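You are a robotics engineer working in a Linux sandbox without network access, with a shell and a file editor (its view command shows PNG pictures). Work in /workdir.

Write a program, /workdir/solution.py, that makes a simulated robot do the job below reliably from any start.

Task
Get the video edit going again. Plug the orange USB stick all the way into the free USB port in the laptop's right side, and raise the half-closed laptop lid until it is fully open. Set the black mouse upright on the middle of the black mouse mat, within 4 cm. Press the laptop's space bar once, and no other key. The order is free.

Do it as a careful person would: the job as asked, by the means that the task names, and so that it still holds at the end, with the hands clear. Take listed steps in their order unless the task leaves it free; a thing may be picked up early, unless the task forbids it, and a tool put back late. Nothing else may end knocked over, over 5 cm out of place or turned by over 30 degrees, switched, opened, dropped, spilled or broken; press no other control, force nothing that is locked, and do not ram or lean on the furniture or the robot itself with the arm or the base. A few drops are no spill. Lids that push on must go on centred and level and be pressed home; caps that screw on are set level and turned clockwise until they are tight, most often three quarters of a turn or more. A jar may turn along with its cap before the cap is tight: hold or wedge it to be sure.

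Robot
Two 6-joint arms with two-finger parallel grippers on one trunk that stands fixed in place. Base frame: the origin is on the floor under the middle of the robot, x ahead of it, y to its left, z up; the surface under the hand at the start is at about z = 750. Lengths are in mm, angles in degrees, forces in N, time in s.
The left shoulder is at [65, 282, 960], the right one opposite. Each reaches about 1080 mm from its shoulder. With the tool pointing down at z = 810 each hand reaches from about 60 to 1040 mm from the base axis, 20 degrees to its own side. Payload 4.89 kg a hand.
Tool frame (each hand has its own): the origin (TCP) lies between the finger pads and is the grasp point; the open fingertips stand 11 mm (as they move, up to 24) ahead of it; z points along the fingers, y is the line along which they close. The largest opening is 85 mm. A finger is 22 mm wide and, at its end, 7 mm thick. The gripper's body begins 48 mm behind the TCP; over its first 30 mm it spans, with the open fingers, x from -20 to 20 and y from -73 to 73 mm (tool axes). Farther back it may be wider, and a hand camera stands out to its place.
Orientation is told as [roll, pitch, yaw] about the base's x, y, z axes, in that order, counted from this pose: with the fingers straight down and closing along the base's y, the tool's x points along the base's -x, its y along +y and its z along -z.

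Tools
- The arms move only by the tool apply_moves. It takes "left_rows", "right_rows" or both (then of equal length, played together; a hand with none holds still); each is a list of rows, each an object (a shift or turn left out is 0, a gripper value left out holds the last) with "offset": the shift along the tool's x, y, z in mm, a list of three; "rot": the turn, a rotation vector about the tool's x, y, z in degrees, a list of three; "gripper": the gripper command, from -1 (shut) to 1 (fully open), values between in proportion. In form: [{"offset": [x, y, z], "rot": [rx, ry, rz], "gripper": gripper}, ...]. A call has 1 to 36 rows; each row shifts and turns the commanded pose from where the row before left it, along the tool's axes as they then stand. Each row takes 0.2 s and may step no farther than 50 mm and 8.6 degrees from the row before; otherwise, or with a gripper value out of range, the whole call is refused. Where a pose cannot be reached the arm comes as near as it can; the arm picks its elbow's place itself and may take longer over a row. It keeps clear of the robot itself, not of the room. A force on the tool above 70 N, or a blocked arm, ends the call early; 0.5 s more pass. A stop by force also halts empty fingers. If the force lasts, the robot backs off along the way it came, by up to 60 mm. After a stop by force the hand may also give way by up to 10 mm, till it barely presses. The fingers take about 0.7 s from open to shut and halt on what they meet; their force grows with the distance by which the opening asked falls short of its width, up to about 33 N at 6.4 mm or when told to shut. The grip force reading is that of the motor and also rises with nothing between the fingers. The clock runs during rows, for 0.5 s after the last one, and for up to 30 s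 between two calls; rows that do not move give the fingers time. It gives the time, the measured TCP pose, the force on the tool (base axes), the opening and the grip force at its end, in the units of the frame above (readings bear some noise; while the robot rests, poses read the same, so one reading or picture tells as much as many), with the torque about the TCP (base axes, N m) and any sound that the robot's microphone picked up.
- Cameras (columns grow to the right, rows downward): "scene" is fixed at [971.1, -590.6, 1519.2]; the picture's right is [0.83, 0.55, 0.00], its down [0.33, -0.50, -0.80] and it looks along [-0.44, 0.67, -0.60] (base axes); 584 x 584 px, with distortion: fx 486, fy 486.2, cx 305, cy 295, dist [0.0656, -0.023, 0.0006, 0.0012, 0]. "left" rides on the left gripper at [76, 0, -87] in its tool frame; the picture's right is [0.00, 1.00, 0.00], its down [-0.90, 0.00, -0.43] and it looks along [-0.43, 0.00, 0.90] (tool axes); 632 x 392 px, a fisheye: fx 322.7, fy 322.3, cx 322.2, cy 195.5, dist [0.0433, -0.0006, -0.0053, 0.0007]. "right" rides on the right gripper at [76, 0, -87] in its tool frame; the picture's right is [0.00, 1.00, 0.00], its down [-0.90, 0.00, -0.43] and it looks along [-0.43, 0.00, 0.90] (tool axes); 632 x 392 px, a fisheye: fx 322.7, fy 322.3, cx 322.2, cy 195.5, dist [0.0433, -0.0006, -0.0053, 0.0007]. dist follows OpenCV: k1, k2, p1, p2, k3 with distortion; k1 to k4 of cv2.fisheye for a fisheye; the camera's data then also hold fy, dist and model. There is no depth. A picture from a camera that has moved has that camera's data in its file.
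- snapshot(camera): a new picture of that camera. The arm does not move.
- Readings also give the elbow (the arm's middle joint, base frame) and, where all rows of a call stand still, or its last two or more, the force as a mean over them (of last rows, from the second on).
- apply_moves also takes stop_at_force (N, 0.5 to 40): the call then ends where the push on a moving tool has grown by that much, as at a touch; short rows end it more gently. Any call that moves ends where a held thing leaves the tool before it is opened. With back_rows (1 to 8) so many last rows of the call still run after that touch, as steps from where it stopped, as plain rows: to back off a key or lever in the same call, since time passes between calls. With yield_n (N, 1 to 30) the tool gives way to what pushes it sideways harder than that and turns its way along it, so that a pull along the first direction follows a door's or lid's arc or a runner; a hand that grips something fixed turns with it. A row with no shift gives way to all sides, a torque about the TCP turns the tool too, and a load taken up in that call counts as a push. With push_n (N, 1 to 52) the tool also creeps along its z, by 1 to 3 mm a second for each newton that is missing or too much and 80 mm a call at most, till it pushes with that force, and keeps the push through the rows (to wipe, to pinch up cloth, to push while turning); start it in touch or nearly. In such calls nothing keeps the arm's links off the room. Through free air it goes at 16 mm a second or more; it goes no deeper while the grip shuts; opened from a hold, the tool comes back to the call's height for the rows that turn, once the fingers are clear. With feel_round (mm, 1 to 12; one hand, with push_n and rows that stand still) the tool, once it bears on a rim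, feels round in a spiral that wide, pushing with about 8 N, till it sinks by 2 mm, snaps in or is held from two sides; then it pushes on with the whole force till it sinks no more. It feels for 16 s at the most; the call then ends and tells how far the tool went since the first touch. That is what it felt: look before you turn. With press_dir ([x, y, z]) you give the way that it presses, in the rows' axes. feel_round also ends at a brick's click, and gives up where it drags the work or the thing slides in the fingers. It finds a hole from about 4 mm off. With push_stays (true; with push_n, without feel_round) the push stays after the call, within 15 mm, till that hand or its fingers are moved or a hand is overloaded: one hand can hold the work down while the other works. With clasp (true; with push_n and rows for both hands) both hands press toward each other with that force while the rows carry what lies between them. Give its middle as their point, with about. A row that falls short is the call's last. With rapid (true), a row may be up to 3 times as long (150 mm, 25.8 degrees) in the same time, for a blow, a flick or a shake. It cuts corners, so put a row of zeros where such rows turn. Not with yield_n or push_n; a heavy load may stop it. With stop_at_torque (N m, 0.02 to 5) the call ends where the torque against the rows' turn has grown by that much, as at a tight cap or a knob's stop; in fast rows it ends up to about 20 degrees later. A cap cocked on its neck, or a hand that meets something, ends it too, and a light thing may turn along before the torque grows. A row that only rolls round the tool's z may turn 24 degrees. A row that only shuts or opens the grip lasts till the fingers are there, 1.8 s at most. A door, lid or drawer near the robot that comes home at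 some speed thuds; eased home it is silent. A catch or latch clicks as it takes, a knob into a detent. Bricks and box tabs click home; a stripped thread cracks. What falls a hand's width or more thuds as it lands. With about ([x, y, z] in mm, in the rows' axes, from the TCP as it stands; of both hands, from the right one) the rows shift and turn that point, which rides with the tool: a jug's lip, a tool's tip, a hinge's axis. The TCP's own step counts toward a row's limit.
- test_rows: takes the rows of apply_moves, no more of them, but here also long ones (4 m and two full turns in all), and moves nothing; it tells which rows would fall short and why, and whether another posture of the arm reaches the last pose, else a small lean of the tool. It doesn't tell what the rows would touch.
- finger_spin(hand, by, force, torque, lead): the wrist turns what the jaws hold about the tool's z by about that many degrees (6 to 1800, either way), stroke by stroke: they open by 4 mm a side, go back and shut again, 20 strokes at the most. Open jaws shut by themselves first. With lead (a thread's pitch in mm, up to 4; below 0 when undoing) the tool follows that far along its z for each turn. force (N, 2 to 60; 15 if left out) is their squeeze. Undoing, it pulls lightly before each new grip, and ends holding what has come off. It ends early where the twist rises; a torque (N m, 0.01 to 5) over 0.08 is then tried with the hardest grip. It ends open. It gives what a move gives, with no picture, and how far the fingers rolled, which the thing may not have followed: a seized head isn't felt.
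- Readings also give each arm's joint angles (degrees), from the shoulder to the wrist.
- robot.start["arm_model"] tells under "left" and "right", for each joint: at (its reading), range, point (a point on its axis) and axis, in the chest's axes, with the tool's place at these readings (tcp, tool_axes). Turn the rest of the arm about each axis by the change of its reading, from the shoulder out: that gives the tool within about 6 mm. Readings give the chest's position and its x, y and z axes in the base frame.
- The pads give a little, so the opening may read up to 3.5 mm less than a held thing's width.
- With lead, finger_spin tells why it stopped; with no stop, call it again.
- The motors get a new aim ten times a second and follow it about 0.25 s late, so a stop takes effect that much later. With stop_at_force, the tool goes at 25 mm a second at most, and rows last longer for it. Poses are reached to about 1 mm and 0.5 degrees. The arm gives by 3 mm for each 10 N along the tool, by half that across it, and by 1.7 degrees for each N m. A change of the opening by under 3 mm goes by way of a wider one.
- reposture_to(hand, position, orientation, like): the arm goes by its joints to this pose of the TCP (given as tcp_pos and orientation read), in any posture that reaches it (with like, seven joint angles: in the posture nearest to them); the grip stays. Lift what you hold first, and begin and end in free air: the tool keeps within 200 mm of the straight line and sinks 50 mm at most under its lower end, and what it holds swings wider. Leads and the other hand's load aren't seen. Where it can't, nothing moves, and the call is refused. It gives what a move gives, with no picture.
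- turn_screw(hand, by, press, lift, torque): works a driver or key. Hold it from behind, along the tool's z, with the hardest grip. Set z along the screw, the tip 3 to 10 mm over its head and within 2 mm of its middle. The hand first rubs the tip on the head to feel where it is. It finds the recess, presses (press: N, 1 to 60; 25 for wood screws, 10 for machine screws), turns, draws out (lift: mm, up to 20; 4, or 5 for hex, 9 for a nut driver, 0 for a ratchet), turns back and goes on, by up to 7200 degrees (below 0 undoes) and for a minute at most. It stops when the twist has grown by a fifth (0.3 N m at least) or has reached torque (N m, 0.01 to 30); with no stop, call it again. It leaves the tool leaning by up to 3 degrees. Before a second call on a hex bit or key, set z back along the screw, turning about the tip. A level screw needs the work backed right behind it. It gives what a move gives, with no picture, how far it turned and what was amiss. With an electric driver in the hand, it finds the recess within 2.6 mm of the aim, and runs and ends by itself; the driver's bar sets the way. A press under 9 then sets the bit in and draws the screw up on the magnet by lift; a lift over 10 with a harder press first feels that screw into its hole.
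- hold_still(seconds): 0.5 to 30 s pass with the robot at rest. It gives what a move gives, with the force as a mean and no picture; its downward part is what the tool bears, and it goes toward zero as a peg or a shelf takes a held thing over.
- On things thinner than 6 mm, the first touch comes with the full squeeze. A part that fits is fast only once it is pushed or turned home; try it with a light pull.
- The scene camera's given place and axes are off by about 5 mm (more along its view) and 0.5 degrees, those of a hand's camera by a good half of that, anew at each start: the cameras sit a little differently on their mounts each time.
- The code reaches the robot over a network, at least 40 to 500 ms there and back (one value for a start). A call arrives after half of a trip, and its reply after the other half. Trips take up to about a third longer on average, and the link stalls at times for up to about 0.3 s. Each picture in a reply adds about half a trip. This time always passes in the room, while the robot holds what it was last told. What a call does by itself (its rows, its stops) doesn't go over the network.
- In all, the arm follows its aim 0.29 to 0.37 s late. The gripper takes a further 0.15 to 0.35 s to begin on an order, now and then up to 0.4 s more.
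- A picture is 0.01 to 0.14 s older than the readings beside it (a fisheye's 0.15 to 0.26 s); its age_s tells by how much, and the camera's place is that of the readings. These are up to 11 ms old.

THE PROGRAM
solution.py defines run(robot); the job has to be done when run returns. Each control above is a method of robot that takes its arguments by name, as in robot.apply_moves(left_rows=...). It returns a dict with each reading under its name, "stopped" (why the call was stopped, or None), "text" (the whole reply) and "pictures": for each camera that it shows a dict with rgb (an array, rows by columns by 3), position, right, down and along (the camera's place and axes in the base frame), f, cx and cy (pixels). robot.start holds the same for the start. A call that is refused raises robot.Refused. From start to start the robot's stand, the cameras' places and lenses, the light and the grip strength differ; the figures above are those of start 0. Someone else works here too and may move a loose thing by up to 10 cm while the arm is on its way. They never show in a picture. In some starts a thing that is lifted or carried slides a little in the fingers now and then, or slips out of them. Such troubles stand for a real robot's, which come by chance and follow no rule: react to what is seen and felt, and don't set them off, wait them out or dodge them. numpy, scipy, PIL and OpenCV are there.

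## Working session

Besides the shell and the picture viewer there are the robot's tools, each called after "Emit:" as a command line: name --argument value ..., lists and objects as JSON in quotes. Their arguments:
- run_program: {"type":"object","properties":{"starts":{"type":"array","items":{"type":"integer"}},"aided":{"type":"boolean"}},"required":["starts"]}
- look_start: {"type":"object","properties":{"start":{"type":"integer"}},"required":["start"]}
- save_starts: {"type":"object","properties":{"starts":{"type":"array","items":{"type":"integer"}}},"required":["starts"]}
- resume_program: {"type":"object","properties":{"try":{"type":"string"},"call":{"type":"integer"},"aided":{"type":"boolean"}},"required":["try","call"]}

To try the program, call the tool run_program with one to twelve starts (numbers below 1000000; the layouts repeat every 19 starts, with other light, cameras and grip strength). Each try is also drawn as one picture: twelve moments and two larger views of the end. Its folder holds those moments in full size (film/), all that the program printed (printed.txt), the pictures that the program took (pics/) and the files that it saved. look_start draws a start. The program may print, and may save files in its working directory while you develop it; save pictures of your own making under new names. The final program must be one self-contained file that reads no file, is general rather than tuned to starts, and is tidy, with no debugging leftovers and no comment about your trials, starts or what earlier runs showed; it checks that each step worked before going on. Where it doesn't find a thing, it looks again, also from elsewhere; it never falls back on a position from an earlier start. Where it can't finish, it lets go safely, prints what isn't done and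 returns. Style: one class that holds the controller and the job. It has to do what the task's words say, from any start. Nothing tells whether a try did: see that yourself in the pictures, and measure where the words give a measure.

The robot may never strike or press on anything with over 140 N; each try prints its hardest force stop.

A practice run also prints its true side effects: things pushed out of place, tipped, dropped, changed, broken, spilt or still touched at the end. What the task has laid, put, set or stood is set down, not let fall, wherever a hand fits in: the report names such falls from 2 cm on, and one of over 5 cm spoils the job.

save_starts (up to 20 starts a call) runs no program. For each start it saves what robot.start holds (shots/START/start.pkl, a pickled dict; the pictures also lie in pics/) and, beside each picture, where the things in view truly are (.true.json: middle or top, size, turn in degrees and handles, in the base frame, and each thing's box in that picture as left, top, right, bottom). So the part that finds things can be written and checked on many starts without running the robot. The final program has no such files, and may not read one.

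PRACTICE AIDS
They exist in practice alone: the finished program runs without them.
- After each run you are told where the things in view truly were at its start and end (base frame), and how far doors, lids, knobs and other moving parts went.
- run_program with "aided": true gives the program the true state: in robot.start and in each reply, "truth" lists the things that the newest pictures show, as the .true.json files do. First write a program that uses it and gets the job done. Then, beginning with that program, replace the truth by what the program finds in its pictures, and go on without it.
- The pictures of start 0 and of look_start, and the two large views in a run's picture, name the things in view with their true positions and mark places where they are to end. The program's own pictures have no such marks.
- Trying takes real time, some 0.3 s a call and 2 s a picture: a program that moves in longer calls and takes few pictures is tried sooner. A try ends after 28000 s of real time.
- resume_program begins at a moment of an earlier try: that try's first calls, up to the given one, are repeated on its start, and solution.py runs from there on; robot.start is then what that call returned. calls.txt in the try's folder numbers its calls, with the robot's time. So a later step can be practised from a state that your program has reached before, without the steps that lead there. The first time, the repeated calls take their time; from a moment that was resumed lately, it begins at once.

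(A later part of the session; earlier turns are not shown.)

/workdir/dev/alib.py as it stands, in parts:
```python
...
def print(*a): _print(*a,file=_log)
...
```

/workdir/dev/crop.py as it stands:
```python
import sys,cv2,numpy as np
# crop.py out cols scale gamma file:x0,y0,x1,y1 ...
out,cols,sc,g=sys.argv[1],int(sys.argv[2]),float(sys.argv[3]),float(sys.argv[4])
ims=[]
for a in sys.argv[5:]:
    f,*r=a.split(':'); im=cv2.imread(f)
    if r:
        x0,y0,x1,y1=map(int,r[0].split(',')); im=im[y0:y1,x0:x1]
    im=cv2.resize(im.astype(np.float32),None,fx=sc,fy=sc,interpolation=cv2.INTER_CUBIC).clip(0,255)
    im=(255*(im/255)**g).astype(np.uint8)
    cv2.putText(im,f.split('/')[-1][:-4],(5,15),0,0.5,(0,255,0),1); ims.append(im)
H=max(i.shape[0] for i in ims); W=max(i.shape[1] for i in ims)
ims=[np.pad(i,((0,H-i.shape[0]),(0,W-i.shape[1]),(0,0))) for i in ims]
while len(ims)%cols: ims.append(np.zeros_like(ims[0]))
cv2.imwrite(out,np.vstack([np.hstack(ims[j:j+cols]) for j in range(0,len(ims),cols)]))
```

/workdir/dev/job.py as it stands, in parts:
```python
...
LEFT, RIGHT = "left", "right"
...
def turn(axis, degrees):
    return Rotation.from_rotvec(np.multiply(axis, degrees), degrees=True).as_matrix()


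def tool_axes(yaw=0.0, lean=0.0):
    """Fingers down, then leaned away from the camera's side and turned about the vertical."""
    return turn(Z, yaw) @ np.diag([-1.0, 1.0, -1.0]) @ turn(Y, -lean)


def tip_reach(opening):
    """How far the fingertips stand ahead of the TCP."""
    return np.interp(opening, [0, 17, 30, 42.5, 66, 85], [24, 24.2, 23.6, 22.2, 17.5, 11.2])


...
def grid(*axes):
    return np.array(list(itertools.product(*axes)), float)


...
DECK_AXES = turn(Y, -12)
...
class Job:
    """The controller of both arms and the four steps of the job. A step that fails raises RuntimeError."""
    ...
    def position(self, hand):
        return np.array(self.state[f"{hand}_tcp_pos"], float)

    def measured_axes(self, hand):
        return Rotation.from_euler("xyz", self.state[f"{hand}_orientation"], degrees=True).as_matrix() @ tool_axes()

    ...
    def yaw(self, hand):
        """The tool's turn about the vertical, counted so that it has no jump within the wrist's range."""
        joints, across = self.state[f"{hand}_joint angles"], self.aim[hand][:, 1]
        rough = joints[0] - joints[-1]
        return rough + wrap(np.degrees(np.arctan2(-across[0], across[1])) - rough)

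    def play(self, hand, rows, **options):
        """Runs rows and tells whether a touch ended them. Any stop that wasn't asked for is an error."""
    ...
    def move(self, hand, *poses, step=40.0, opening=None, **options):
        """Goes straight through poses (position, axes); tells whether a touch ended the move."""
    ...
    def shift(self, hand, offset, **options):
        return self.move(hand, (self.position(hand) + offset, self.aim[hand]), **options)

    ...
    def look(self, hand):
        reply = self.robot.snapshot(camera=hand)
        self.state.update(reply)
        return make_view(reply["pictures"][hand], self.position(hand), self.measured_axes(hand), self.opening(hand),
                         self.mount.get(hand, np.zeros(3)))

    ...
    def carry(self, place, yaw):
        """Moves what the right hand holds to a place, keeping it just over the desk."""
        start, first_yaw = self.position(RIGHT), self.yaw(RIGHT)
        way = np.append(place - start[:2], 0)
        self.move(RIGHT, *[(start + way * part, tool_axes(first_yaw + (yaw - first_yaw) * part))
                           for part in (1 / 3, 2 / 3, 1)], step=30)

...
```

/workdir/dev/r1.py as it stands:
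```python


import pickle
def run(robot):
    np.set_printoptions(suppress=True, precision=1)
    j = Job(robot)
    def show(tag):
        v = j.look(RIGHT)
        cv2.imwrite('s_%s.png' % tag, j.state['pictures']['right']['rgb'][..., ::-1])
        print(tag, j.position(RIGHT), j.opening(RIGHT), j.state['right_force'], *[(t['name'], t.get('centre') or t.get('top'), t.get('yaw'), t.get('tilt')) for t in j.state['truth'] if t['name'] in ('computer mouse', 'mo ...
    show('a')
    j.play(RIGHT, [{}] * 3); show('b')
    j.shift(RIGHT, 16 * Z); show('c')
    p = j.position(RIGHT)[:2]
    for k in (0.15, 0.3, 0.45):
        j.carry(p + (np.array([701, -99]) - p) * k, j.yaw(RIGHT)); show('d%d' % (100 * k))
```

```bash
cd /workdir; python3 dev/crop.py /tmp/a.png 3 0.66 0.7 runs/029_start103/pics/040_right.png runs/029_start103/pics/042_right.png runs/029_start103/pics/045_right.png runs/030_start103/s_b.png runs/030_start103/s_c.png runs/030_start103/s_d45.png
python3 - <<'E'
s=open('dev/r1.py').read()
a=s.index("    show('a')")
s=s[:a]+'''    show('a')
    j.shift(RIGHT, 32 * Z); show('c')
    j.play(RIGHT, [{}] * 5); show('e')
    p = j.position(RIGHT)[:2]
    for k in (0.15, 0.3, 0.45, 0.6, 1.0):
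        j.carry(p + (np.array([701, -99]) - p) * k, j.yaw(RIGHT)); show('d%d' % (100 * k))
'''
s=s.replace(", 'scroll wheel', 'mouse battery cover'","").replace("'computer mouse', 'mouse mat'","'computer mouse',")
open('dev/r2.py','w').write(s)
E
cat dev/job.py dev/r2.py > solution.py
```

```text
(no output)
```

Emit:
resume_program --try "runs/029_start103" --call 81 --aided true

```text
start 103: the program ran to its end; ended at 171 s after 15 calls; force stops 0; side effects: mouse is still touched; picture: runs/031_start103/film.png
truly, at the start (base frame, mm): usb stick middle [537.0, -50.0, 754.0], turned 90.0 degrees; laptop lid middle [777.0, 250.0, 850.0], turned to 30.0 degrees (shut 0.0, open 108.0); computer mouse middle [435.0, -200.0, 761.0], turned -90.0 degrees; mouse mat top [701.0, -99.0, 753.0], turned -99.0 degrees; mouse battery cover middle [411.0, -200.0, 775.0], turned -90.0 degrees
truly, at the end (base frame, mm): usb stick middle [777.0, 54.0, 788.0], turned 0.0 degrees; laptop lid middle [942.0, 249.0, 893.0], turned to 135.0 degrees (shut 0.0, open 108.0); computer mouse middle [705.0, -100.0, 792.0], turned -91.0 degrees; mouse mat top [701.0, -99.0, 753.0], turned -99.0 degrees; space bar middle [760.0, 257.0, 788.0], slid to -0.0 (shut 0.0, open 1.0); mouse battery cover middle [682.0, -100.0, 808.0], turned -91.0 degrees; scroll wheel middle [738.0, -101.0, 802.0], turned to -0.0 degrees (shut 0.0, open 360.0); main mouse button middle [736.0, -87.0, 803.0], slid to -0.0 (shut 0.0, open 1.0); menu mouse button middle [735.0, -116.0, 802.0], slid to -0.0 (shut 0.0, open 1.0); mouse mat middle [701.0, -99.0, 751.0], turned -99.0 degrees; function key middle [760.0, 357.0, 788.0], slid to -0.0 (shut 0.0, open 1.0); control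 key middle [760.0, 377.0, 788.0], slid to -0.0 (shut 0.0, open 1.0); menu key middle [760.0, 338.0, 788.0], slid to -0.0 (shut 0.0, open 1.0); alt key middle [760.0, 319.0, 788.0], slid to -0.0 (shut 0.0, open 1.0); shift key middle [779.0, 368.0, 792.0], slid to -0.0 (shut 0.0, open 1.0); letter z key middle [779.0, 338.0, 792.0], slid to -0.0 (shut 0.0, open 1.0)
truly, parts that move: laptop lid turns from 0 (shut) to 108 (open) degrees: 30 at the start, 30 to 135 on the way, 135 at the end; space bar slides from 0 (shut) to 1 (open) mm: -0 at the start, -0 to -0 on the way, -0 at the end; scroll wheel turns from 0 (shut) to 360 (open) degrees: -0 at the start, -0 to -0 on the way, -0 at the end; main mouse button slides from 0 (shut) to 1 (open) mm: -0 at the start, -0 to -0 on the way, -0 at the end; menu mouse button slides from 0 (shut) to 1 (open) mm: -0 at the start, -0 to -0 on the way, -0 at the end; function key slides from 0 (shut) to 1 (open) mm: -0 at the start, -0 to -0 on the way, -0 at the end; control key slides from 0 (shut) to 1 (open) mm: -0 at the start, -0 to -0 on the way, -0 at the end; menu key slides from 0 (shut) to 1 (open) mm: -0 at the start, -0 to -0 on the way, -0 at the end
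a [ 431.  -199.8  774.2] 64.8 [0.2, 0.2, 0.2] ('computer mouse', [435.0, -200.0, 761.0], -90.0, 0)
c [ 431.2 -199.8  807.5] 64.8 [-0.6, -0.7, -1.3] ('computer mouse', [435.0, -200.0, 794.0], -90.0, 0)
e [ 431.1 -199.8  807.4] 64.8 [0.1, -0.4, -1.1] ('computer mouse', [435.0, -200.0, 794.0], -90.0, 0)
d15 [ 472.  -184.9  806.3] 64.8 [0.0, 0.6, -1.0] ('computer mouse', [476.0, -185.0, 793.0], -90.0, 0)
d30 [ 512.  -169.2  805.5] 64.8 [1.0, -0.4, -1.5] ('computer mouse', [516.0, -169.0, 792.0], -90.0, 0)
d45 [ 552.7 -154.1  806.1] 64.8 [0.2, -0.4, -0.9] ('computer mouse', [557.0, -154.0, 793.0], -90.0, 0)
d60 [ 592.4 -139.7  805.3] 64.8 [0.7, 0.1, -1.2] ('computer mouse', [596.0, -140.0, 790.0], -91.0, 5)
d100 [ 700.7 -100.   806.5] 64.8 [-0.3, -0.4, -1.1] ('computer mouse', [705.0, -100.0, 792.0], -91.0, 5)
```

View /tmp/a.png

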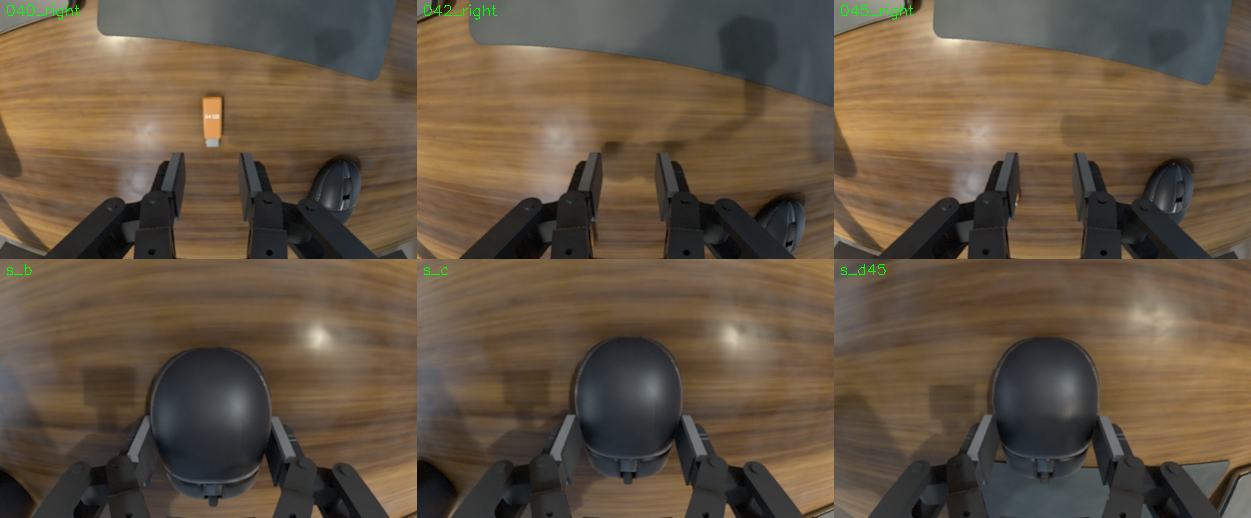

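```bash
cd /workdir
cat > dev/r3.py <<'E'


def run(robot):
    np.set_printoptions(suppress=True, precision=1)
    j = Job(robot)
    axes = turn(Z, 0.2) @ DECK_AXES @ turn(X, 20) @ tool_axes(25, 28); up = DECK_AXES[:, 2]
    corner = min(grid((-11, 11), (-7, 7), [tip_reach(0)]) @ axes.T, key=lambda point: point @ up)
    print('corner', j.position(LEFT) + corner, j.state['left_orientation'], j.state['left_force'])
    down = -axes.T @ up
    rows = [{"offset": (5 * down).tolist()}] * 5 + [{"offset": (-20 * down).tolist()}]
    j.play(LEFT, rows, stop_at_force=3, back_rows=1)
    print([l[:330] for l in j.state['text'].split('\n') if not l.startswith(('right', 'chest', 'left_j', 'left_e'))])
E
cat dev/job.py dev/r3.py > solution.py; cat dev/k9.py | head -70; ls runs/029_start100/film runs/029_start100/pics | tail -30 | tr '\n' ' '
```

```text
def run(robot):
    Y=ori(28,20,25)
    def st(sp,F,back): return lambda am,d: am([{'offset':list(-d*sp)}]*5+[{'offset':list(d*back)}],stop_at_force=F,back_rows=1)
    S={'sp5':(Y,st(5,1.5,20)),'sp5F3':(Y,st(5,3,20)),'pos45':(Y,lambda am,d: am([{'offset':list(-d*10)},{'offset':list(d*20)}])),
       'pos30':(Y,lambda am,d: am([{'offset':list(-d*5.5)}]*2+[{'offset':list(d*20)}]))}
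    trial(robot,S,170)
033_right.json 033_right.png 035_right.json 035_right.png 038_right.json 038_right.png 041_right.json 041_right.png 043_right.json 043_right.png 051_right.json 051_right.png 056_right.json 056_right.png 069_right.json 069_right.png 074_right.json 074_right.png 076_right.json 076_right.png 078_right.json 078_right.png 081_right.json 081_right.png 093_right.json 093_right.png 097_left.json 097_left.png 099_left.json 099_left.png 
```

Emit:
resume_program --try "runs/029_start100" --call 81 --aided true

```text
start 100: the program ran to its end; ended at 166 s after 1 calls; force stops 0; side effects: mouse mat was pushed out of place; mouse cover was pushed out of place; mouse cover came off; picture: runs/032_start100/film.png
truly, at the start (base frame, mm): usb stick middle [537.0, -50.0, 754.0], turned 90.0 degrees; laptop lid middle [777.0, 250.0, 850.0], turned to 30.0 degrees (shut 0.0, open 108.0); computer mouse middle [435.0, -200.0, 761.0], turned -90.0 degrees; mouse mat top [701.0, -99.0, 753.0], turned -99.0 degrees
truly, at the end (base frame, mm): usb stick middle [777.0, 56.0, 788.0], turned 0.0 degrees; laptop lid middle [942.0, 251.0, 893.0], turned to 135.0 degrees (shut 0.0, open 108.0); computer mouse middle [696.0, -141.0, 761.0], turned -133.0 degrees; mouse mat top [826.0, -85.0, 804.0], turned -88.0 degrees; space bar middle [759.0, 258.0, 788.0], slid to -0.0 (shut 0.0, open 1.0); letter n key middle [778.0, 247.0, 792.0], slid to -0.0 (shut 0.0, open 1.0); letter b key middle [778.0, 265.0, 792.0], slid to -0.0 (shut 0.0, open 1.0); laptop middle [766.0, 251.0, 781.0], turned -90.0 degrees; letter m key middle [778.0, 228.0, 792.0], slid to -0.0 (shut 0.0, open 1.0); letter v key middle [778.0, 284.0, 792.0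], slid to -0.0 (shut 0.0, open 1.0); letter h key middle [797.0, 256.0, 796.0], slid to -0.0 (shut 0.0, open 1.0); letter j key middle [796.0, 237.0, 796.0], slid to -0.0 (shut 0.0, open 1.0); letter g key middle [797.0, 274.0, 796.0], slid to -0.0 (shut 0.0, open 1.0); comma key middle [778.0, 209.0, 792.0], slid to -0.0 (shut 0.0, open 1.0); letter c key middle [778.0, 302.0, 792.0], slid to -0.0 (shut 0.0, open 1.0); letter k key middle [796.0, 219.0, 796.0], slid to -0.0 (shut 0.0, open 1.0)
truly, parts that move: laptop lid turns from 0 (shut) to 108 (open) degrees: 30 at the start, 30 to 135 on the way, 135 at the end; touchpad slides from 0 (shut) to 1 (open) mm: -0 at the start, -0 to -0 on the way, -0 at the end; second shift key slides from 0 (shut) to 1 (open) mm: -0 at the start, -0 to -0 on the way, -0 at the end; enter key slides from 0 (shut) to 1 (open) mm: -0 at the start, -0 to -0 on the way, -0 at the end; main mouse button slides from 0 (shut) to 1 (open) mm: -0 at the start, -0 to -0 on the way, -0 at the end; scroll wheel turns from 0 (shut) to 360 (open) degrees: -0 at the start, -0 to -0 on the way, 0 at the end; menu mouse button slides from 0 (shut) to 1 (open) mm: -0 at the start, -0 to -0 on the way, -0 at the end; monitor screen turns from 0 (shut) to 20 (open) degrees: -0.3 at the start, -0.3 to -0.3 on the way, -0.3 at the end
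corner [758.8 258.7 796.6] [17.9, -46.4, 16.6] [-0.5, -0.2, -0.3]
['clock: 165.6', 'left_tcp_pos: [747.4, 255.4, 832.3]', 'left_orientation: [17.8, -46.4, 16.6]', 'left_force: [0.0, -0.3, 0.3]', 'left_ft_torque: [0.0, 0.03, -0.01]', 'left_gripper_width: 0.0', 'left_gripper_force: 34.0', "left joints allow a turn about the tool's z of: [200.0, -140.0]", 'a touch in row 5; it went on from row 6', 'heard: click']
```

```bash
cd /workdir; ls runs/032_start100/film runs/032_start100/pics | tr '\n' ' ' | cut -c1-900; awk 'NR>=55{printf "%s:%s%s ", $1,$2,($4=="snapshot"?"*":"")}' runs/032_start100/calls.txt; echo; awk 'NR>=55{printf "%s:%s%s ", $1,$2,($4=="snapshot"?"*":"")}' runs/029_start100/calls.txt
```

```text
runs/032_start100/film: 00_0s.png 01_12s.png 02_24s.png 03_36s.png 04_47s.png 05_64s.png 06_83s.png 07_106s.png 08_120s.png 09_134s.png 10_153s.png 11_166s.png 
55:116.4 56:120.4 57:120.6* 58:123.3 59:123.5* 60:126.6 61:126.8* 62:131.9 63:132.1* 64:134.0 65:136.8 66:139.1 67:140.2 68:143.7 69:144.9 70:146.4 71:147.7 72:150.0 73:150.2* 74:153.3 75:155.5 76:155.6* 77:157.3 78:157.6* 79:160.7 80:161.9 81:163.1 82:165.6 
55:118.2 56:122.3 57:122.6* 58:125.3 59:125.5* 60:128.6 61:128.8* 62:133.9 63:134.2* 64:136.1 65:138.9 66:141.2 67:142.4 68:145.9 69:147.1 70:149.4 71:150.9 72:153.1 73:153.3* 74:156.4 75:158.7 76:158.9* 77:160.8 78:161.0* 79:164.1 80:165.3 81:166.5 82:168.9 83:170.8 84:174.4 85:176.7 ls: cannot access 'runs/032_start100/pics': No such file or directory
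```

View /workdir/runs/032_start100/film.png

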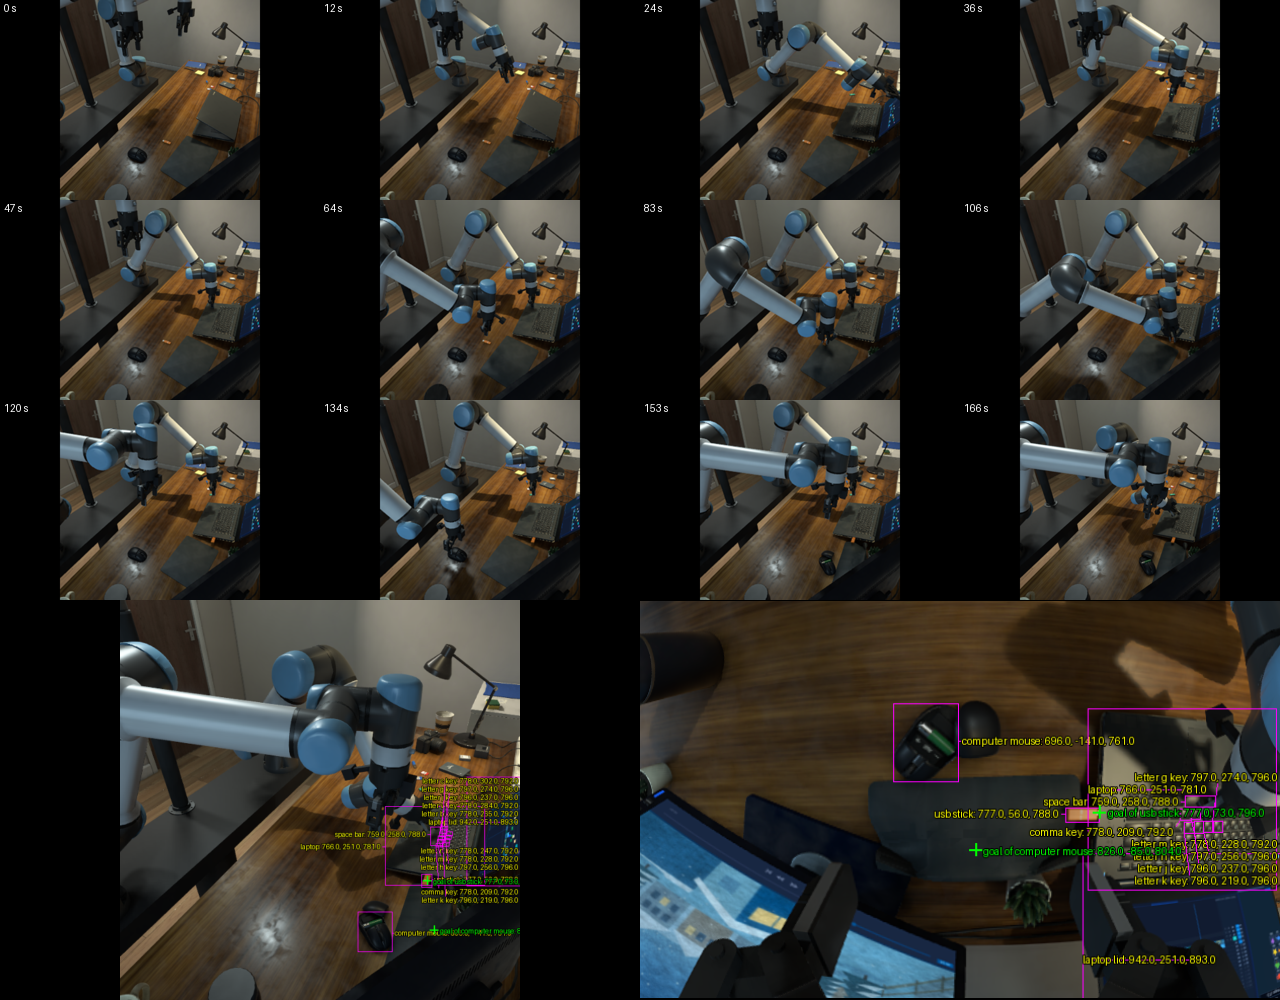

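```bash
cd /workdir
ls runs/029_start100/film runs/029_start100 | tr '\n' ' '; python3 -c "
import cv2,glob
for f in sorted(glob.glob('runs/029_start100/film/*'))[-2:]: print(f,cv2.imread(f).shape)"; cat dev/k8.py
```

```text
runs/029_start100: calls.txt film film.png pics printed.txt solution.py  runs/029_start100/film: 00_0s.png 01_12s.png 02_25s.png 03_37s.png 04_48s.png 05_65s.png 06_85s.png 07_108s.png 08_122s.png 09_141s.png 10_159s.png 11_177s.png runs/029_start100/film/10_159s.png (400, 640, 3)
runs/029_start100/film/11_177s.png (400, 640, 3)
n=np.array([-np.sin(np.radians(12)),0,np.cos(np.radians(12))]); TL=rot([0,1,0],-12)
def low(R,w=0,t=24):
    c=[R@np.array([x,y,t]) for x in(-11,11) for y in(-w/2-7,w/2+7)]
    m=min(v@n for v in c); return np.mean([v for v in c if v@n<m+0.05],0)
def ori(lean,roll,yaw): return TL@rot([1,0,0],roll)@tilt(yaw,lean)
def trial(robot,S,N):
    b=A(robot); key=np.array([758.7,207,789.0])
    am=lambda rows,**k: b.take(robot.apply_moves(left_rows=rows,**k))
    for name,(R,f) in S.items():
        tip=low(R); out=[]; d=R.T@n
        b.go('left',(key+n*25-tip,R),grip=-1,settle=4)
        for i in range(N):
            if i%5==0:
                b.take(robot.reposture_to(hand='left',position=list(key+n*25-tip),orientation=list(Rot.from_matrix(R@DOWN).as_euler('xyz',degrees=True)),like=None) if 0 else robot.reposture_to(hand='left',position=list(key+n*25-tip),orientation=list(Rot.from_matrix(R@DOWN).as_euler('xyz',degrees=True)))); b.aim['left']=R
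            b.go('left',(key+n*(5+i%5*0.4)+[0,(i%7-3)*2,0]-tip,R),settle=1)
            r=f(am,d)
            out.append('%d'%r['text'].count('click')+('!' if r['stopped'] else ''))
        b.go('left',(key+n*30-tip,R)); b.snap('left',name)
        _print(name,''.join(out),sum(o[0]!='1' for o in out),b.c('space bar'))
        key[0]=b.c('space bar')[0]-0.2
def stopper(sp,F): return lambda am,d: am([{'offset':list(-d*sp)}]*int(22/sp)+[{'offset':list(d*20)}],stop_at_force=F,back_rows=1)
```

```bash
cd /workdir; python3 dev/crop.py /tmp/a.png 2 1 0.7 runs/029_start100/pics/099_left.png runs/029_start100/film/11_177s.png
```

```text
(no output)
```

View /tmp/a.png

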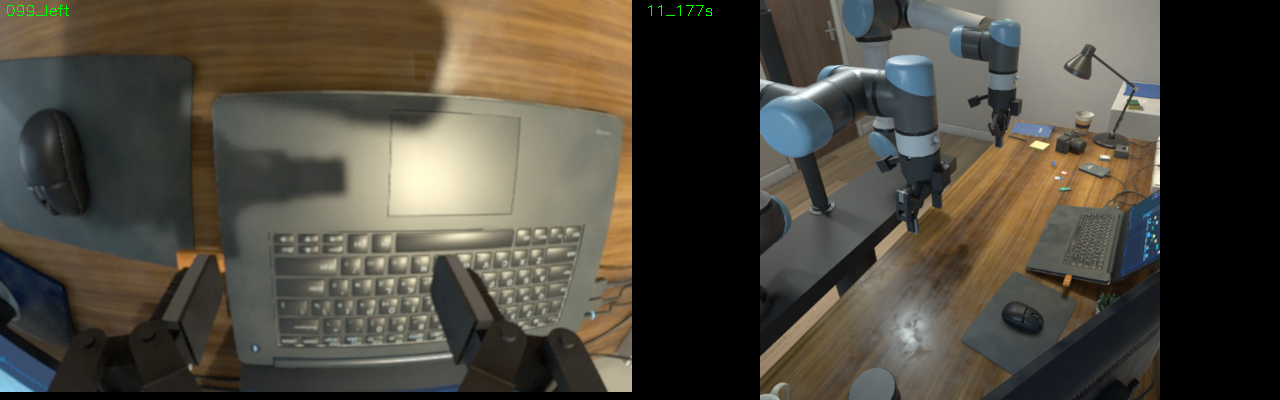

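```bash
cd /workdir; cat > dev/r4.py <<'E'


def presses(robot, variants, count):
    j = Job(robot); rng = np.random.default_rng(1); up = DECK_AXES[:, 2]
    log = open('log.txt', 'w', buffering=1)
    for name, (axes, fn) in variants.items():
        corner = min(grid((-11, 11), (-7, 7), [tip_reach(0)]) @ axes.T, key=lambda point: point @ up)
        out = ''
        for i in range(count):
            v = j.look(LEFT) if i % 25 == 0 else None
            if v is not None:
                t = [t for t in j.state['truth'] if t['name'] == 'space bar']
                if t: key = np.array(t[0]['centre'], float) + [-0.3, 0, 1]
            if i % 5 == 0:
                j.move(LEFT, (key + 25 * up - corner, axes))
                j.state.update(robot.reposture_to(hand='left', position=list(key + up * 25 - corner), orientation=list(Rotation.from_matrix(axes @ tool_axes()).as_euler('xyz', degrees=True)))); j.aim[LEFT] = axes
            j.move(LEFT, (key + up * rng.uniform(4.5, 9) + DECK_AXES @ [rng.uniform(-1.5, 1.5), rng.uniform(-4, 4), 0] - corner, axes))
            rel = DECK_AXES.T @ (j.position(LEFT) + corner - key); t0 = j.state['clock']
            j.sounds.clear(); fn(j, -axes.T @ up)
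            row = [l for l in j.state['text'].split('\n') if 'touch' in l or 'stopped' in l]
            n = j.sounds.count('click'); out += str(n)
            print(name, i, n, rel.round(1), (DECK_AXES.T @ (j.position(LEFT) + corner - key)).round(1), round(j.state['clock'] - t0, 1), row, j.sounds, file=log)
        print(name, out, sum(c != '1' for c in out))
AX = DECK_AXES @ turn(X, 20) @ tool_axes(25, 28)
def tap(n, force, step=5, back=20):
    return lambda j, d: j.play(LEFT, [{"offset": (step * d).tolist()}] * n + [{"offset": (-back * d).tolist()}], stop_at_force=force, back_rows=1)
E
cat > dev/r5.py <<'E'
def run(robot):
    presses(robot, {'prod': (AX, tap(5, 3))}, 150)
E
cat dev/job.py dev/r4.py dev/r5.py > solution.py
```

```text
(no output)
```

Emit:
resume_program --try "runs/029_start100" --call 81 --aided true

```text
start 100: the program ran to its end; ended at 779 s after 366 calls; force stops 0; side effects: mouse mat was pushed out of place; mouse cover was pushed out of place; mouse cover came off; picture: runs/033_start100/film.png
truly, at the start (base frame, mm): usb stick middle [537.0, -50.0, 754.0], turned 90.0 degrees; laptop lid middle [777.0, 250.0, 850.0], turned to 30.0 degrees (shut 0.0, open 108.0); computer mouse middle [435.0, -200.0, 761.0], turned -90.0 degrees; mouse mat top [701.0, -99.0, 753.0], turned -99.0 degrees
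truly, at the end (base frame, mm): usb stick middle [778.0, 56.0, 787.0], turned -1.0 degrees; laptop lid middle [943.0, 251.0, 892.0], turned to 135.0 degrees (shut 0.0, open 108.0); computer mouse middle [696.0, -141.0, 761.0], turned -133.0 degrees; mouse mat top [826.0, -85.0, 804.0], turned -88.0 degrees; space bar middle [760.0, 258.0, 788.0], slid to -0.0 (shut 0.0, open 1.0); letter n key middle [779.0, 247.0, 792.0], slid to -0.0 (shut 0.0, open 1.0); letter b key middle [779.0, 265.0, 792.0], slid to -0.0 (shut 0.0, open 1.0); laptop middle [767.0, 251.0, 781.0], turned -90.0 degrees; letter m key middle [779.0, 228.0, 792.0], slid to -0.0 (shut 0.0, open 1.0); letter v key middle [779.0, 284.0, 792.0], slid to -0.0 (shut 0.0, open 1.0); letter h key middle [798.0, 256.0, 795.0], slid to -0.0 (shut 0.0, open 1.0); letter j key middle [797.0, 237.0, 795.0], slid to -0.0 (shut 0.0, open 1.0); letter g key middle [798.0, 274.0, 795.0], slid to -0.0 (shut 0.0, open 1.0); comma key middle [779.0, 209.0, 792.0], slid to -0.0 (shut 0.0, open 1.0); letter k key middle [797.0, 219.0, 795.0], slid to -0.0 (shut 0.0, open 1.0); letter c key middle [779.0, 302.0, 792.0], slid to -0.0 (shut 0.0, open 1.0)
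truly, parts that move: laptop lid turns from 0 (shut) to 108 (open) degrees: 30 at the start, 30 to 135 on the way, 135 at the end; space bar slides from 0 (shut) to 1 (open) mm: -0 at the start, -0 to -0 on the way, -0 at the end; letter n key slides from 0 (shut) to 1 (open) mm: -0 at the start, -0 to -0 on the way, -0 at the end; letter b key slides from 0 (shut) to 1 (open) mm: -0 at the start, -0 to -0 on the way, -0 at the end; letter m key slides from 0 (shut) to 1 (open) mm: -0 at the start, -0 to -0 on the way, -0 at the end; letter v key slides from 0 (shut) to 1 (open) mm: -0 at the start, -0 to -0 on the way, -0 at the end; letter h key slides from 0 (shut) to 1 (open) mm: -0 at the start, -0 to -0 on the way, -0 at the end; letter j key slides from 0 (shut) to 1 (open) mm: -0 at the start, -0 to -0 on the way, -0 at the end
prod 111111111111111111111111111111111111111111111111111111111111111111111111111111121111111111211111111111111121111111111111111111111111111111111111111111 3
```

```bash
cd /workdir; awk '$3!=1' runs/033_start100/log.txt; echo; grep -oE "touch in row [0-9]" runs/033_start100/log.txt | sort | uniq -c; head -12 runs/033_start100/log.txt; for r in runs/02[2-5]_start10; do echo $r; cut -c1-14,170-260 $r/printed.txt; done
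```

```text
prod 79 2 [ 1.8 -3.6  9.2] [-0.7 -5.7 15.9] 2.5 ['a touch in row 5; it went on from row 6'] ['click', 'click']
prod 90 2 [ 0.1 -1.7  5.9] [-0.8  0.2 16.7] 2.3 ['a touch in row 4; it went on from row 6'] ['click', 'click']
prod 106 2 [-2.3 -3.2  6.9] [-1.9 -2.3 16.4] 2.4 ['a touch in row 4; it went on from row 6'] ['click', 'click']

    121 touch in row 4
     29 touch in row 5
prod 0 1 [ 0.1 -1.7  8.4] [ 1.  -1.6 16.2] 2.5 ['a touch in row 4; it went on from row 6'] ['click']
prod 1 1 [-0.8 -0.8  8.6] [-0.3 -2.  16.2] 2.5 ['a touch in row 5; it went on from row 6'] ['click']
prod 2 1 [0.3 1.1 9.9] [-2.   1.4 16.7] 2.5 ['a touch in row 5; it went on from row 6'] ['click']
prod 3 1 [ 1.2 -0.7  4.6] [ 3.   0.1 18.5] 2.3 ['a touch in row 4; it went on from row 6'] ['click']
prod 4 1 [ 0.5 -2.2  5.5] [ 0.  -2.6 16.8] 2.5 ['a touch in row 4; it went on from row 6'] ['click']
prod 5 1 [-0.3  0.3  5.9] [-1.7 -0.1 17.3] 2.3 ['a touch in row 4; it went on from row 6'] ['click']
prod 6 1 [0.1 1.8 7.3] [-0.4  2.6 15.7] 2.5 ['a touch in row 4; it went on from row 6'] ['click']
prod 7 1 [-0.2  3.2  6.1] [-1.7  3.4 18.5] 2.4 ['a touch in row 4; it went on from row 6'] ['click']
prod 8 1 [ 0.6 -0.2  8.6] [ 1.3  0.4 15.7] 2.6 ['a touch in row 4; it went on from row 6'] ['click']
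prod 9 1 [-1.   3.5  6.9] [-0.7  4.2 17. ] 2.4 ['a touch in row 4; it went on from row 6'] ['click']
prod 10 1 [-0.7  2.3  6.8] [-0.4  2.5 16. ] 2.3 ['a touch in row 4; it went on from row 6'] ['click']
prod 11 1 [0.3 3.2 9.8] [-2.7  2.4 17.2] 2.4 ['a touch in row 5; it went on from row 6'] ['click']
runs/022_start10
c28_20 1111112
c28_20_y25 112
c25_30 1111111
c20_-25 111111
runs/023_start10
sp1.6 11111111
sp.7 111111221
sp5 1111111111
sp3.2F1.5 1111
back40 1111111
y50 1111111111
y-25 111111111
r35y25 1111221
runs/024_start10
sp5 111111111111111 0 [759. 207. 788.]
sp5F3 111111111111111 0 [760. 207. 788.]
pos45 000000000000000 157 [759. 207. 788.]
pos30 111111111011111 23 [760. 207. 788.]
runs/025_start10
(3, 0) [ 3.99 
(-3, 0) [-2.69
(0, 2) [-0.36 
(0, -2) [-0.5 
(2, 0) [ 1.99 
(-2, 0) [-1.46
(0, 1) [-0.35 
(0, -1) [-0.31
(1, 0) [ 0.62 
(-1, 0) [-1.51
(0, 0) [ 0.19 
(0, 0) [-0.13 
(1, 1) [ 0.72 
(-1, -1) [-1.0
[826.  32. 785
```

```bash
cd /workdir; python3 - <<'E'
import collections,glob
for f in sorted(glob.glob('runs/0[12]?_start10/printed.txt'))[-9:-1]:
    for l in open(f):
        p=l.split()
        if len(p)>2 and len(p[1])>15 and p[1].replace('!','').isdigit(): print(f[5:8],p[0],dict(collections.Counter(p[1])))
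E
cat > dev/r5.py <<'E'
def jab(step, depth, still=1, back=30):
    def fn(j, d):
        up = DECK_AXES[:, 2]
        n = int(np.ceil((j.gap + depth) / step))
        j.play(LEFT, [{"offset": ((j.gap + depth) / n * d).tolist()}] * n + [{}] * still + [{"offset": (-back * d).tolist()}], **({}))
    return fn
def chain(robot, variants, calls):
    j = Job(robot); up = DECK_AXES[:, 2]; axes = AX; d = -axes.T @ up
    corner = min(grid((-11, 11), (-7, 7), [tip_reach(0)]) @ axes.T, key=lambda point: point @ up)
    for name, (gap, rows) in variants.items():
        out = ''
        for i in range(calls):
            if i % 12 == 0:
                j.look(LEFT); t = [t for t in j.state['truth'] if t['name'] == 'space bar']
                if t: key = np.array(t[0]['centre'], float) + [-0.3, 0, 1]
            j.move(LEFT, (key + gap * up - corner, axes))
            one = [{"offset": (s * d).tolist()} for s in rows]; k = 36 // len(one)
            j.sounds.clear()
            r = robot.apply_moves(left_rows=one * k); j.state.update(r)
            out += '%+d%s' % (r['text'].count('click') - k, '!' if r['stopped'] else '')
            if r['stopped']: j.aim[LEFT] = j.measured_axes(LEFT)
        print(name, 'per call', k, out.replace('+0', '.'), key)
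def run(robot):
    chain(robot, {'v35': (7, [7, 7, 0, -14, 0]), 'v50': (13, [10, 10, 0, -20]), 'v65': (6, [13, 0, -13, 0])}, 18)
E
cat dev/job.py dev/r4.py dev/r5.py > solution.py
```

```text
021 edge28 {'1': 34, '2': 6}
021 c28_20 {'1': 40}
021 c28_20_y25 {'1': 40}
021 c20_8 {'1': 37, '2': 3}
021 c50_20 {'0': 40, '!': 40}
021 c-20_20 {'1': 39, '2': 1}
022 c28_20 {'1': 84, '2': 6}
022 c28_20_y25 {'1': 88, '2': 2}
022 c25_30 {'1': 87, '2': 3}
022 c20_-25 {'1': 85, '2': 5}
023 sp1.6 {'1': 86, '2': 14}
023 sp.7 {'1': 85, '2': 15}
023 sp5 {'1': 100}
023 sp3.2F1.5 {'1': 97, '2': 3}
023 back40 {'1': 96, '2': 4}
023 y50 {'1': 97, '2': 3}
023 y-25 {'1': 94, '2': 6}
023 r35y25 {'1': 90, '2': 10}
024 sp5 {'1': 170}
024 sp5F3 {'1': 170}
024 pos45 {'0': 157, '1': 13}
024 pos30 {'1': 147, '0': 23}
```

Emit:
resume_program --try "runs/029_start100" --call 81 --aided true

```text
start 100: the program ran to its end; ended at 663 s after 114 calls; force stops 0; side effects: mouse mat was pushed out of place; mouse cover was pushed out of place; mouse cover came off; picture: runs/034_start100/film.png
truly, at the start (base frame, mm): usb stick middle [537.0, -50.0, 754.0], turned 90.0 degrees; laptop lid middle [777.0, 250.0, 850.0], turned to 30.0 degrees (shut 0.0, open 108.0); computer mouse middle [435.0, -200.0, 761.0], turned -90.0 degrees; mouse mat top [701.0, -99.0, 753.0], turned -99.0 degrees
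truly, at the end (base frame, mm): usb stick middle [787.0, 57.0, 787.0], turned -1.0 degrees; laptop lid middle [952.0, 251.0, 892.0], turned to 135.0 degrees (shut 0.0, open 108.0); computer mouse middle [696.0, -141.0, 761.0], turned -133.0 degrees; mouse mat top [826.0, -85.0, 804.0], turned -88.0 degrees; space bar middle [770.0, 259.0, 788.0], slid to -0.0 (shut 0.0, open 1.0); letter b key middle [788.0, 266.0, 792.0], slid to -0.0 (shut 0.0, open 1.0); laptop middle [777.0, 252.0, 781.0], turned -90.0 degrees; letter n key middle [788.0, 247.0, 792.0], slid to -0.0 (shut 0.0, open 1.0); letter v key middle [788.0, 284.0, 792.0], slid to -0.0 (shut 0.0, open 1.0); letter m key middle [788.0, 229.0, 792.0], slid to -0.0 (shut 0.0, open 1.0); letter h key middle [807.0, 256.0, 795.0], slid to -0.0 (shut 0.0, open 1.0); letter g key middle [807.0, 275.0, 795.0], slid to -0.0 (shut 0.0, open 1.0); letter j key middle [807.0, 238.0, 795.0], slid to -0.0 (shut 0.0, open 1.0); letter c key middle [788.0, 303.0, 792.0], slid to -0.0 (shut 0.0, open 1.0); comma key middle [788.0, 210.0, 792.0], slid to -0.0 (shut 0.0, open 1.0); letter f key middle [807.0, 294.0, 795.0], slid to -0.0 (shut 0.0, open 1.0)
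truly, parts that move: laptop lid turns from 0 (shut) to 108 (open) degrees: 30 at the start, 30 to 135 on the way, 135 at the end; space bar slides from 0 (shut) to 1 (open) mm: -0 at the start, -0 to -0 on the way, -0 at the end; letter n key slides from 0 (shut) to 1 (open) mm: -0 at the start, -0 to -0 on the way, -0 at the end; letter b key slides from 0 (shut) to 1 (open) mm: -0 at the start, -0 to -0 on the way, -0 at the end; letter m key slides from 0 (shut) to 1 (open) mm: -0 at the start, -0 to -0 on the way, -0 at the end; letter v key slides from 0 (shut) to 1 (open) mm: -0 at the start, -0 to -0 on the way, -0 at the end; letter h key slides from 0 (shut) to 1 (open) mm: -0 at the start, -0 to -0 on the way, -0 at the end; letter j key slides from 0 (shut) to 1 (open) mm: -0 at the start, -0 to -0 on the way, -0 at the end
v35 per call 7 -3-3-3-3-3-3-3-3-3-3-3-3-3-3-3-3-3-3 [760.7 258.  789. ]
v50 per call 9 -5-5-5-5-5-5-5-5-5-5-5-5-5-5-5-5-5-5 [763.7 258.  789. ]
v65 per call 9 -5-5-5-5-5-5-5-5-5-5-5-5-5-5-5-5-5-5 [767.7 259.  789. ]
```

```bash
cd /workdir
cat > dev/r5.py <<'E'
def chain(robot, variants, calls):
    j = Job(robot); up = DECK_AXES[:, 2]; axes = AX; d = -axes.T @ up
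    corner = min(grid((-11, 11), (-7, 7), [tip_reach(0)]) @ axes.T, key=lambda point: point @ up)
    for name, (gap, rows) in variants.items():
        out = ''
        for i in range(calls):
            if i % 25 == 0:
                j.look(LEFT); t = [t for t in j.state['truth'] if t['name'] == 'space bar']
                if t: key = np.array(t[0]['centre'], float) + [-0.3, 0, 1]
            if i % 5 == 0: j.move(LEFT, (key + gap * up - corner, axes))
            one = [{"offset": (s * d).tolist()} for s in rows]; k = 3
            r = robot.apply_moves(left_rows=one * k); j.state.update(r)
            out += '%+d%s' % (r['text'].count('click') - k, '!' if r['stopped'] else '')
            if r['stopped']:
                j.aim[LEFT] = j.measured_axes(LEFT); j.move(LEFT, (key + gap * up - corner, axes))
        print(name, out.replace('+0', '.'), key)
def run(robot):
    chain(robot, {'v35': (7, [7, 7, 0, -14]), 'v50': (13, [10, 10, 0, -20]), 'v65': (6, [13, 0, -13, 0]), 'v40n': (7, [8, 8, -16, 0])}, 100)
E
cat dev/job.py dev/r4.py dev/r5.py > solution.py
```

```text
(no output)
```

Emit:
resume_program --try "runs/029_start100" --call 81 --aided true

```text
start 100: the program ran to its end; ended at 1563 s after 496 calls; force stops 0; side effects: mouse mat was pushed out of place; mouse cover was pushed out of place; mouse cover came off; picture: runs/035_start100/film.png
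truly, at the start (base frame, mm): usb stick middle [537.0, -50.0, 754.0], turned 90.0 degrees; laptop lid middle [777.0, 250.0, 850.0], turned to 30.0 degrees (shut 0.0, open 108.0); computer mouse middle [435.0, -200.0, 761.0], turned -90.0 degrees; mouse mat top [701.0, -99.0, 753.0], turned -99.0 degrees
truly, at the end (base frame, mm): usb stick middle [804.0, 57.0, 787.0], turned -1.0 degrees; laptop lid middle [970.0, 251.0, 892.0], turned to 135.0 degrees (shut 0.0, open 108.0); computer mouse middle [695.0, -141.0, 761.0], turned -133.0 degrees; mouse mat top [828.0, -84.0, 804.0], turned -89.0 degrees; space bar middle [787.0, 260.0, 788.0], slid to -0.0 (shut 0.0, open 1.0); laptop middle [794.0, 253.0, 781.0], turned -90.0 degrees; letter n key middle [806.0, 248.0, 792.0], slid to -0.0 (shut 0.0, open 1.0); letter b key middle [806.0, 266.0, 792.0], slid to -0.0 (shut 0.0, open 1.0); letter m key middle [806.0, 229.0, 792.0], slid to -0.0 (shut 0.0, open 1.0); letter v key middle [806.0, 285.0, 792.0], slid to -0.0 (shut 0.0, open 1.0); letter h key middle [825.0, 257.0, 795.0], slid to -0.0 (shut 0.0, open 1.0); letter j key middle [824.0, 238.0, 795.0], slid to -0.0 (shut 0.0, open 1.0); letter g key middle [825.0, 276.0, 795.0], slid to -0.0 (shut 0.0, open 1.0); comma key middle [806.0, 211.0, 792.0], slid to -0.0 (shut 0.0, open 1.0); letter c key middle [806.0, 304.0, 792.0], slid to -0.0 (shut 0.0, open 1.0); touchpad middle [728.0, 253.0, 776.0], slid to -0.0 (shut 0.0, open 1.0)
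truly, parts that move: laptop lid turns from 0 (shut) to 108 (open) degrees: 30 at the start, 30 to 135 on the way, 135 at the end; space bar slides from 0 (shut) to 1 (open) mm: -0 at the start, -0 to -0 on the way, -0 at the end; letter n key slides from 0 (shut) to 1 (open) mm: -0 at the start, -0 to -0 on the way, -0 at the end; letter b key slides from 0 (shut) to 1 (open) mm: -0 at the start, -0 to -0 on the way, -0 at the end; letter m key slides from 0 (shut) to 1 (open) mm: -0 at the start, -0 to -0 on the way, -0 at the end; letter v key slides from 0 (shut) to 1 (open) mm: -0 at the start, -0 to -0 on the way, -0 at the end; letter h key slides from 0 (shut) to 1 (open) mm: -0 at the start, -0 to -0 on the way, -0 at the end; letter j key slides from 0 (shut) to 1 (open) mm: -0 at the start, -0 to -0 on the way, -0 at the end
v35 ........................................................................+1..............+1+1........... [762.7 258.  789. ]
v50 .................................................................................................... [768.7 259.  789. ]
v65 .................................................................................................... [777.7 259.  789. ]
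v40n .................................................................................................... [785.7 260.  789. ]
```

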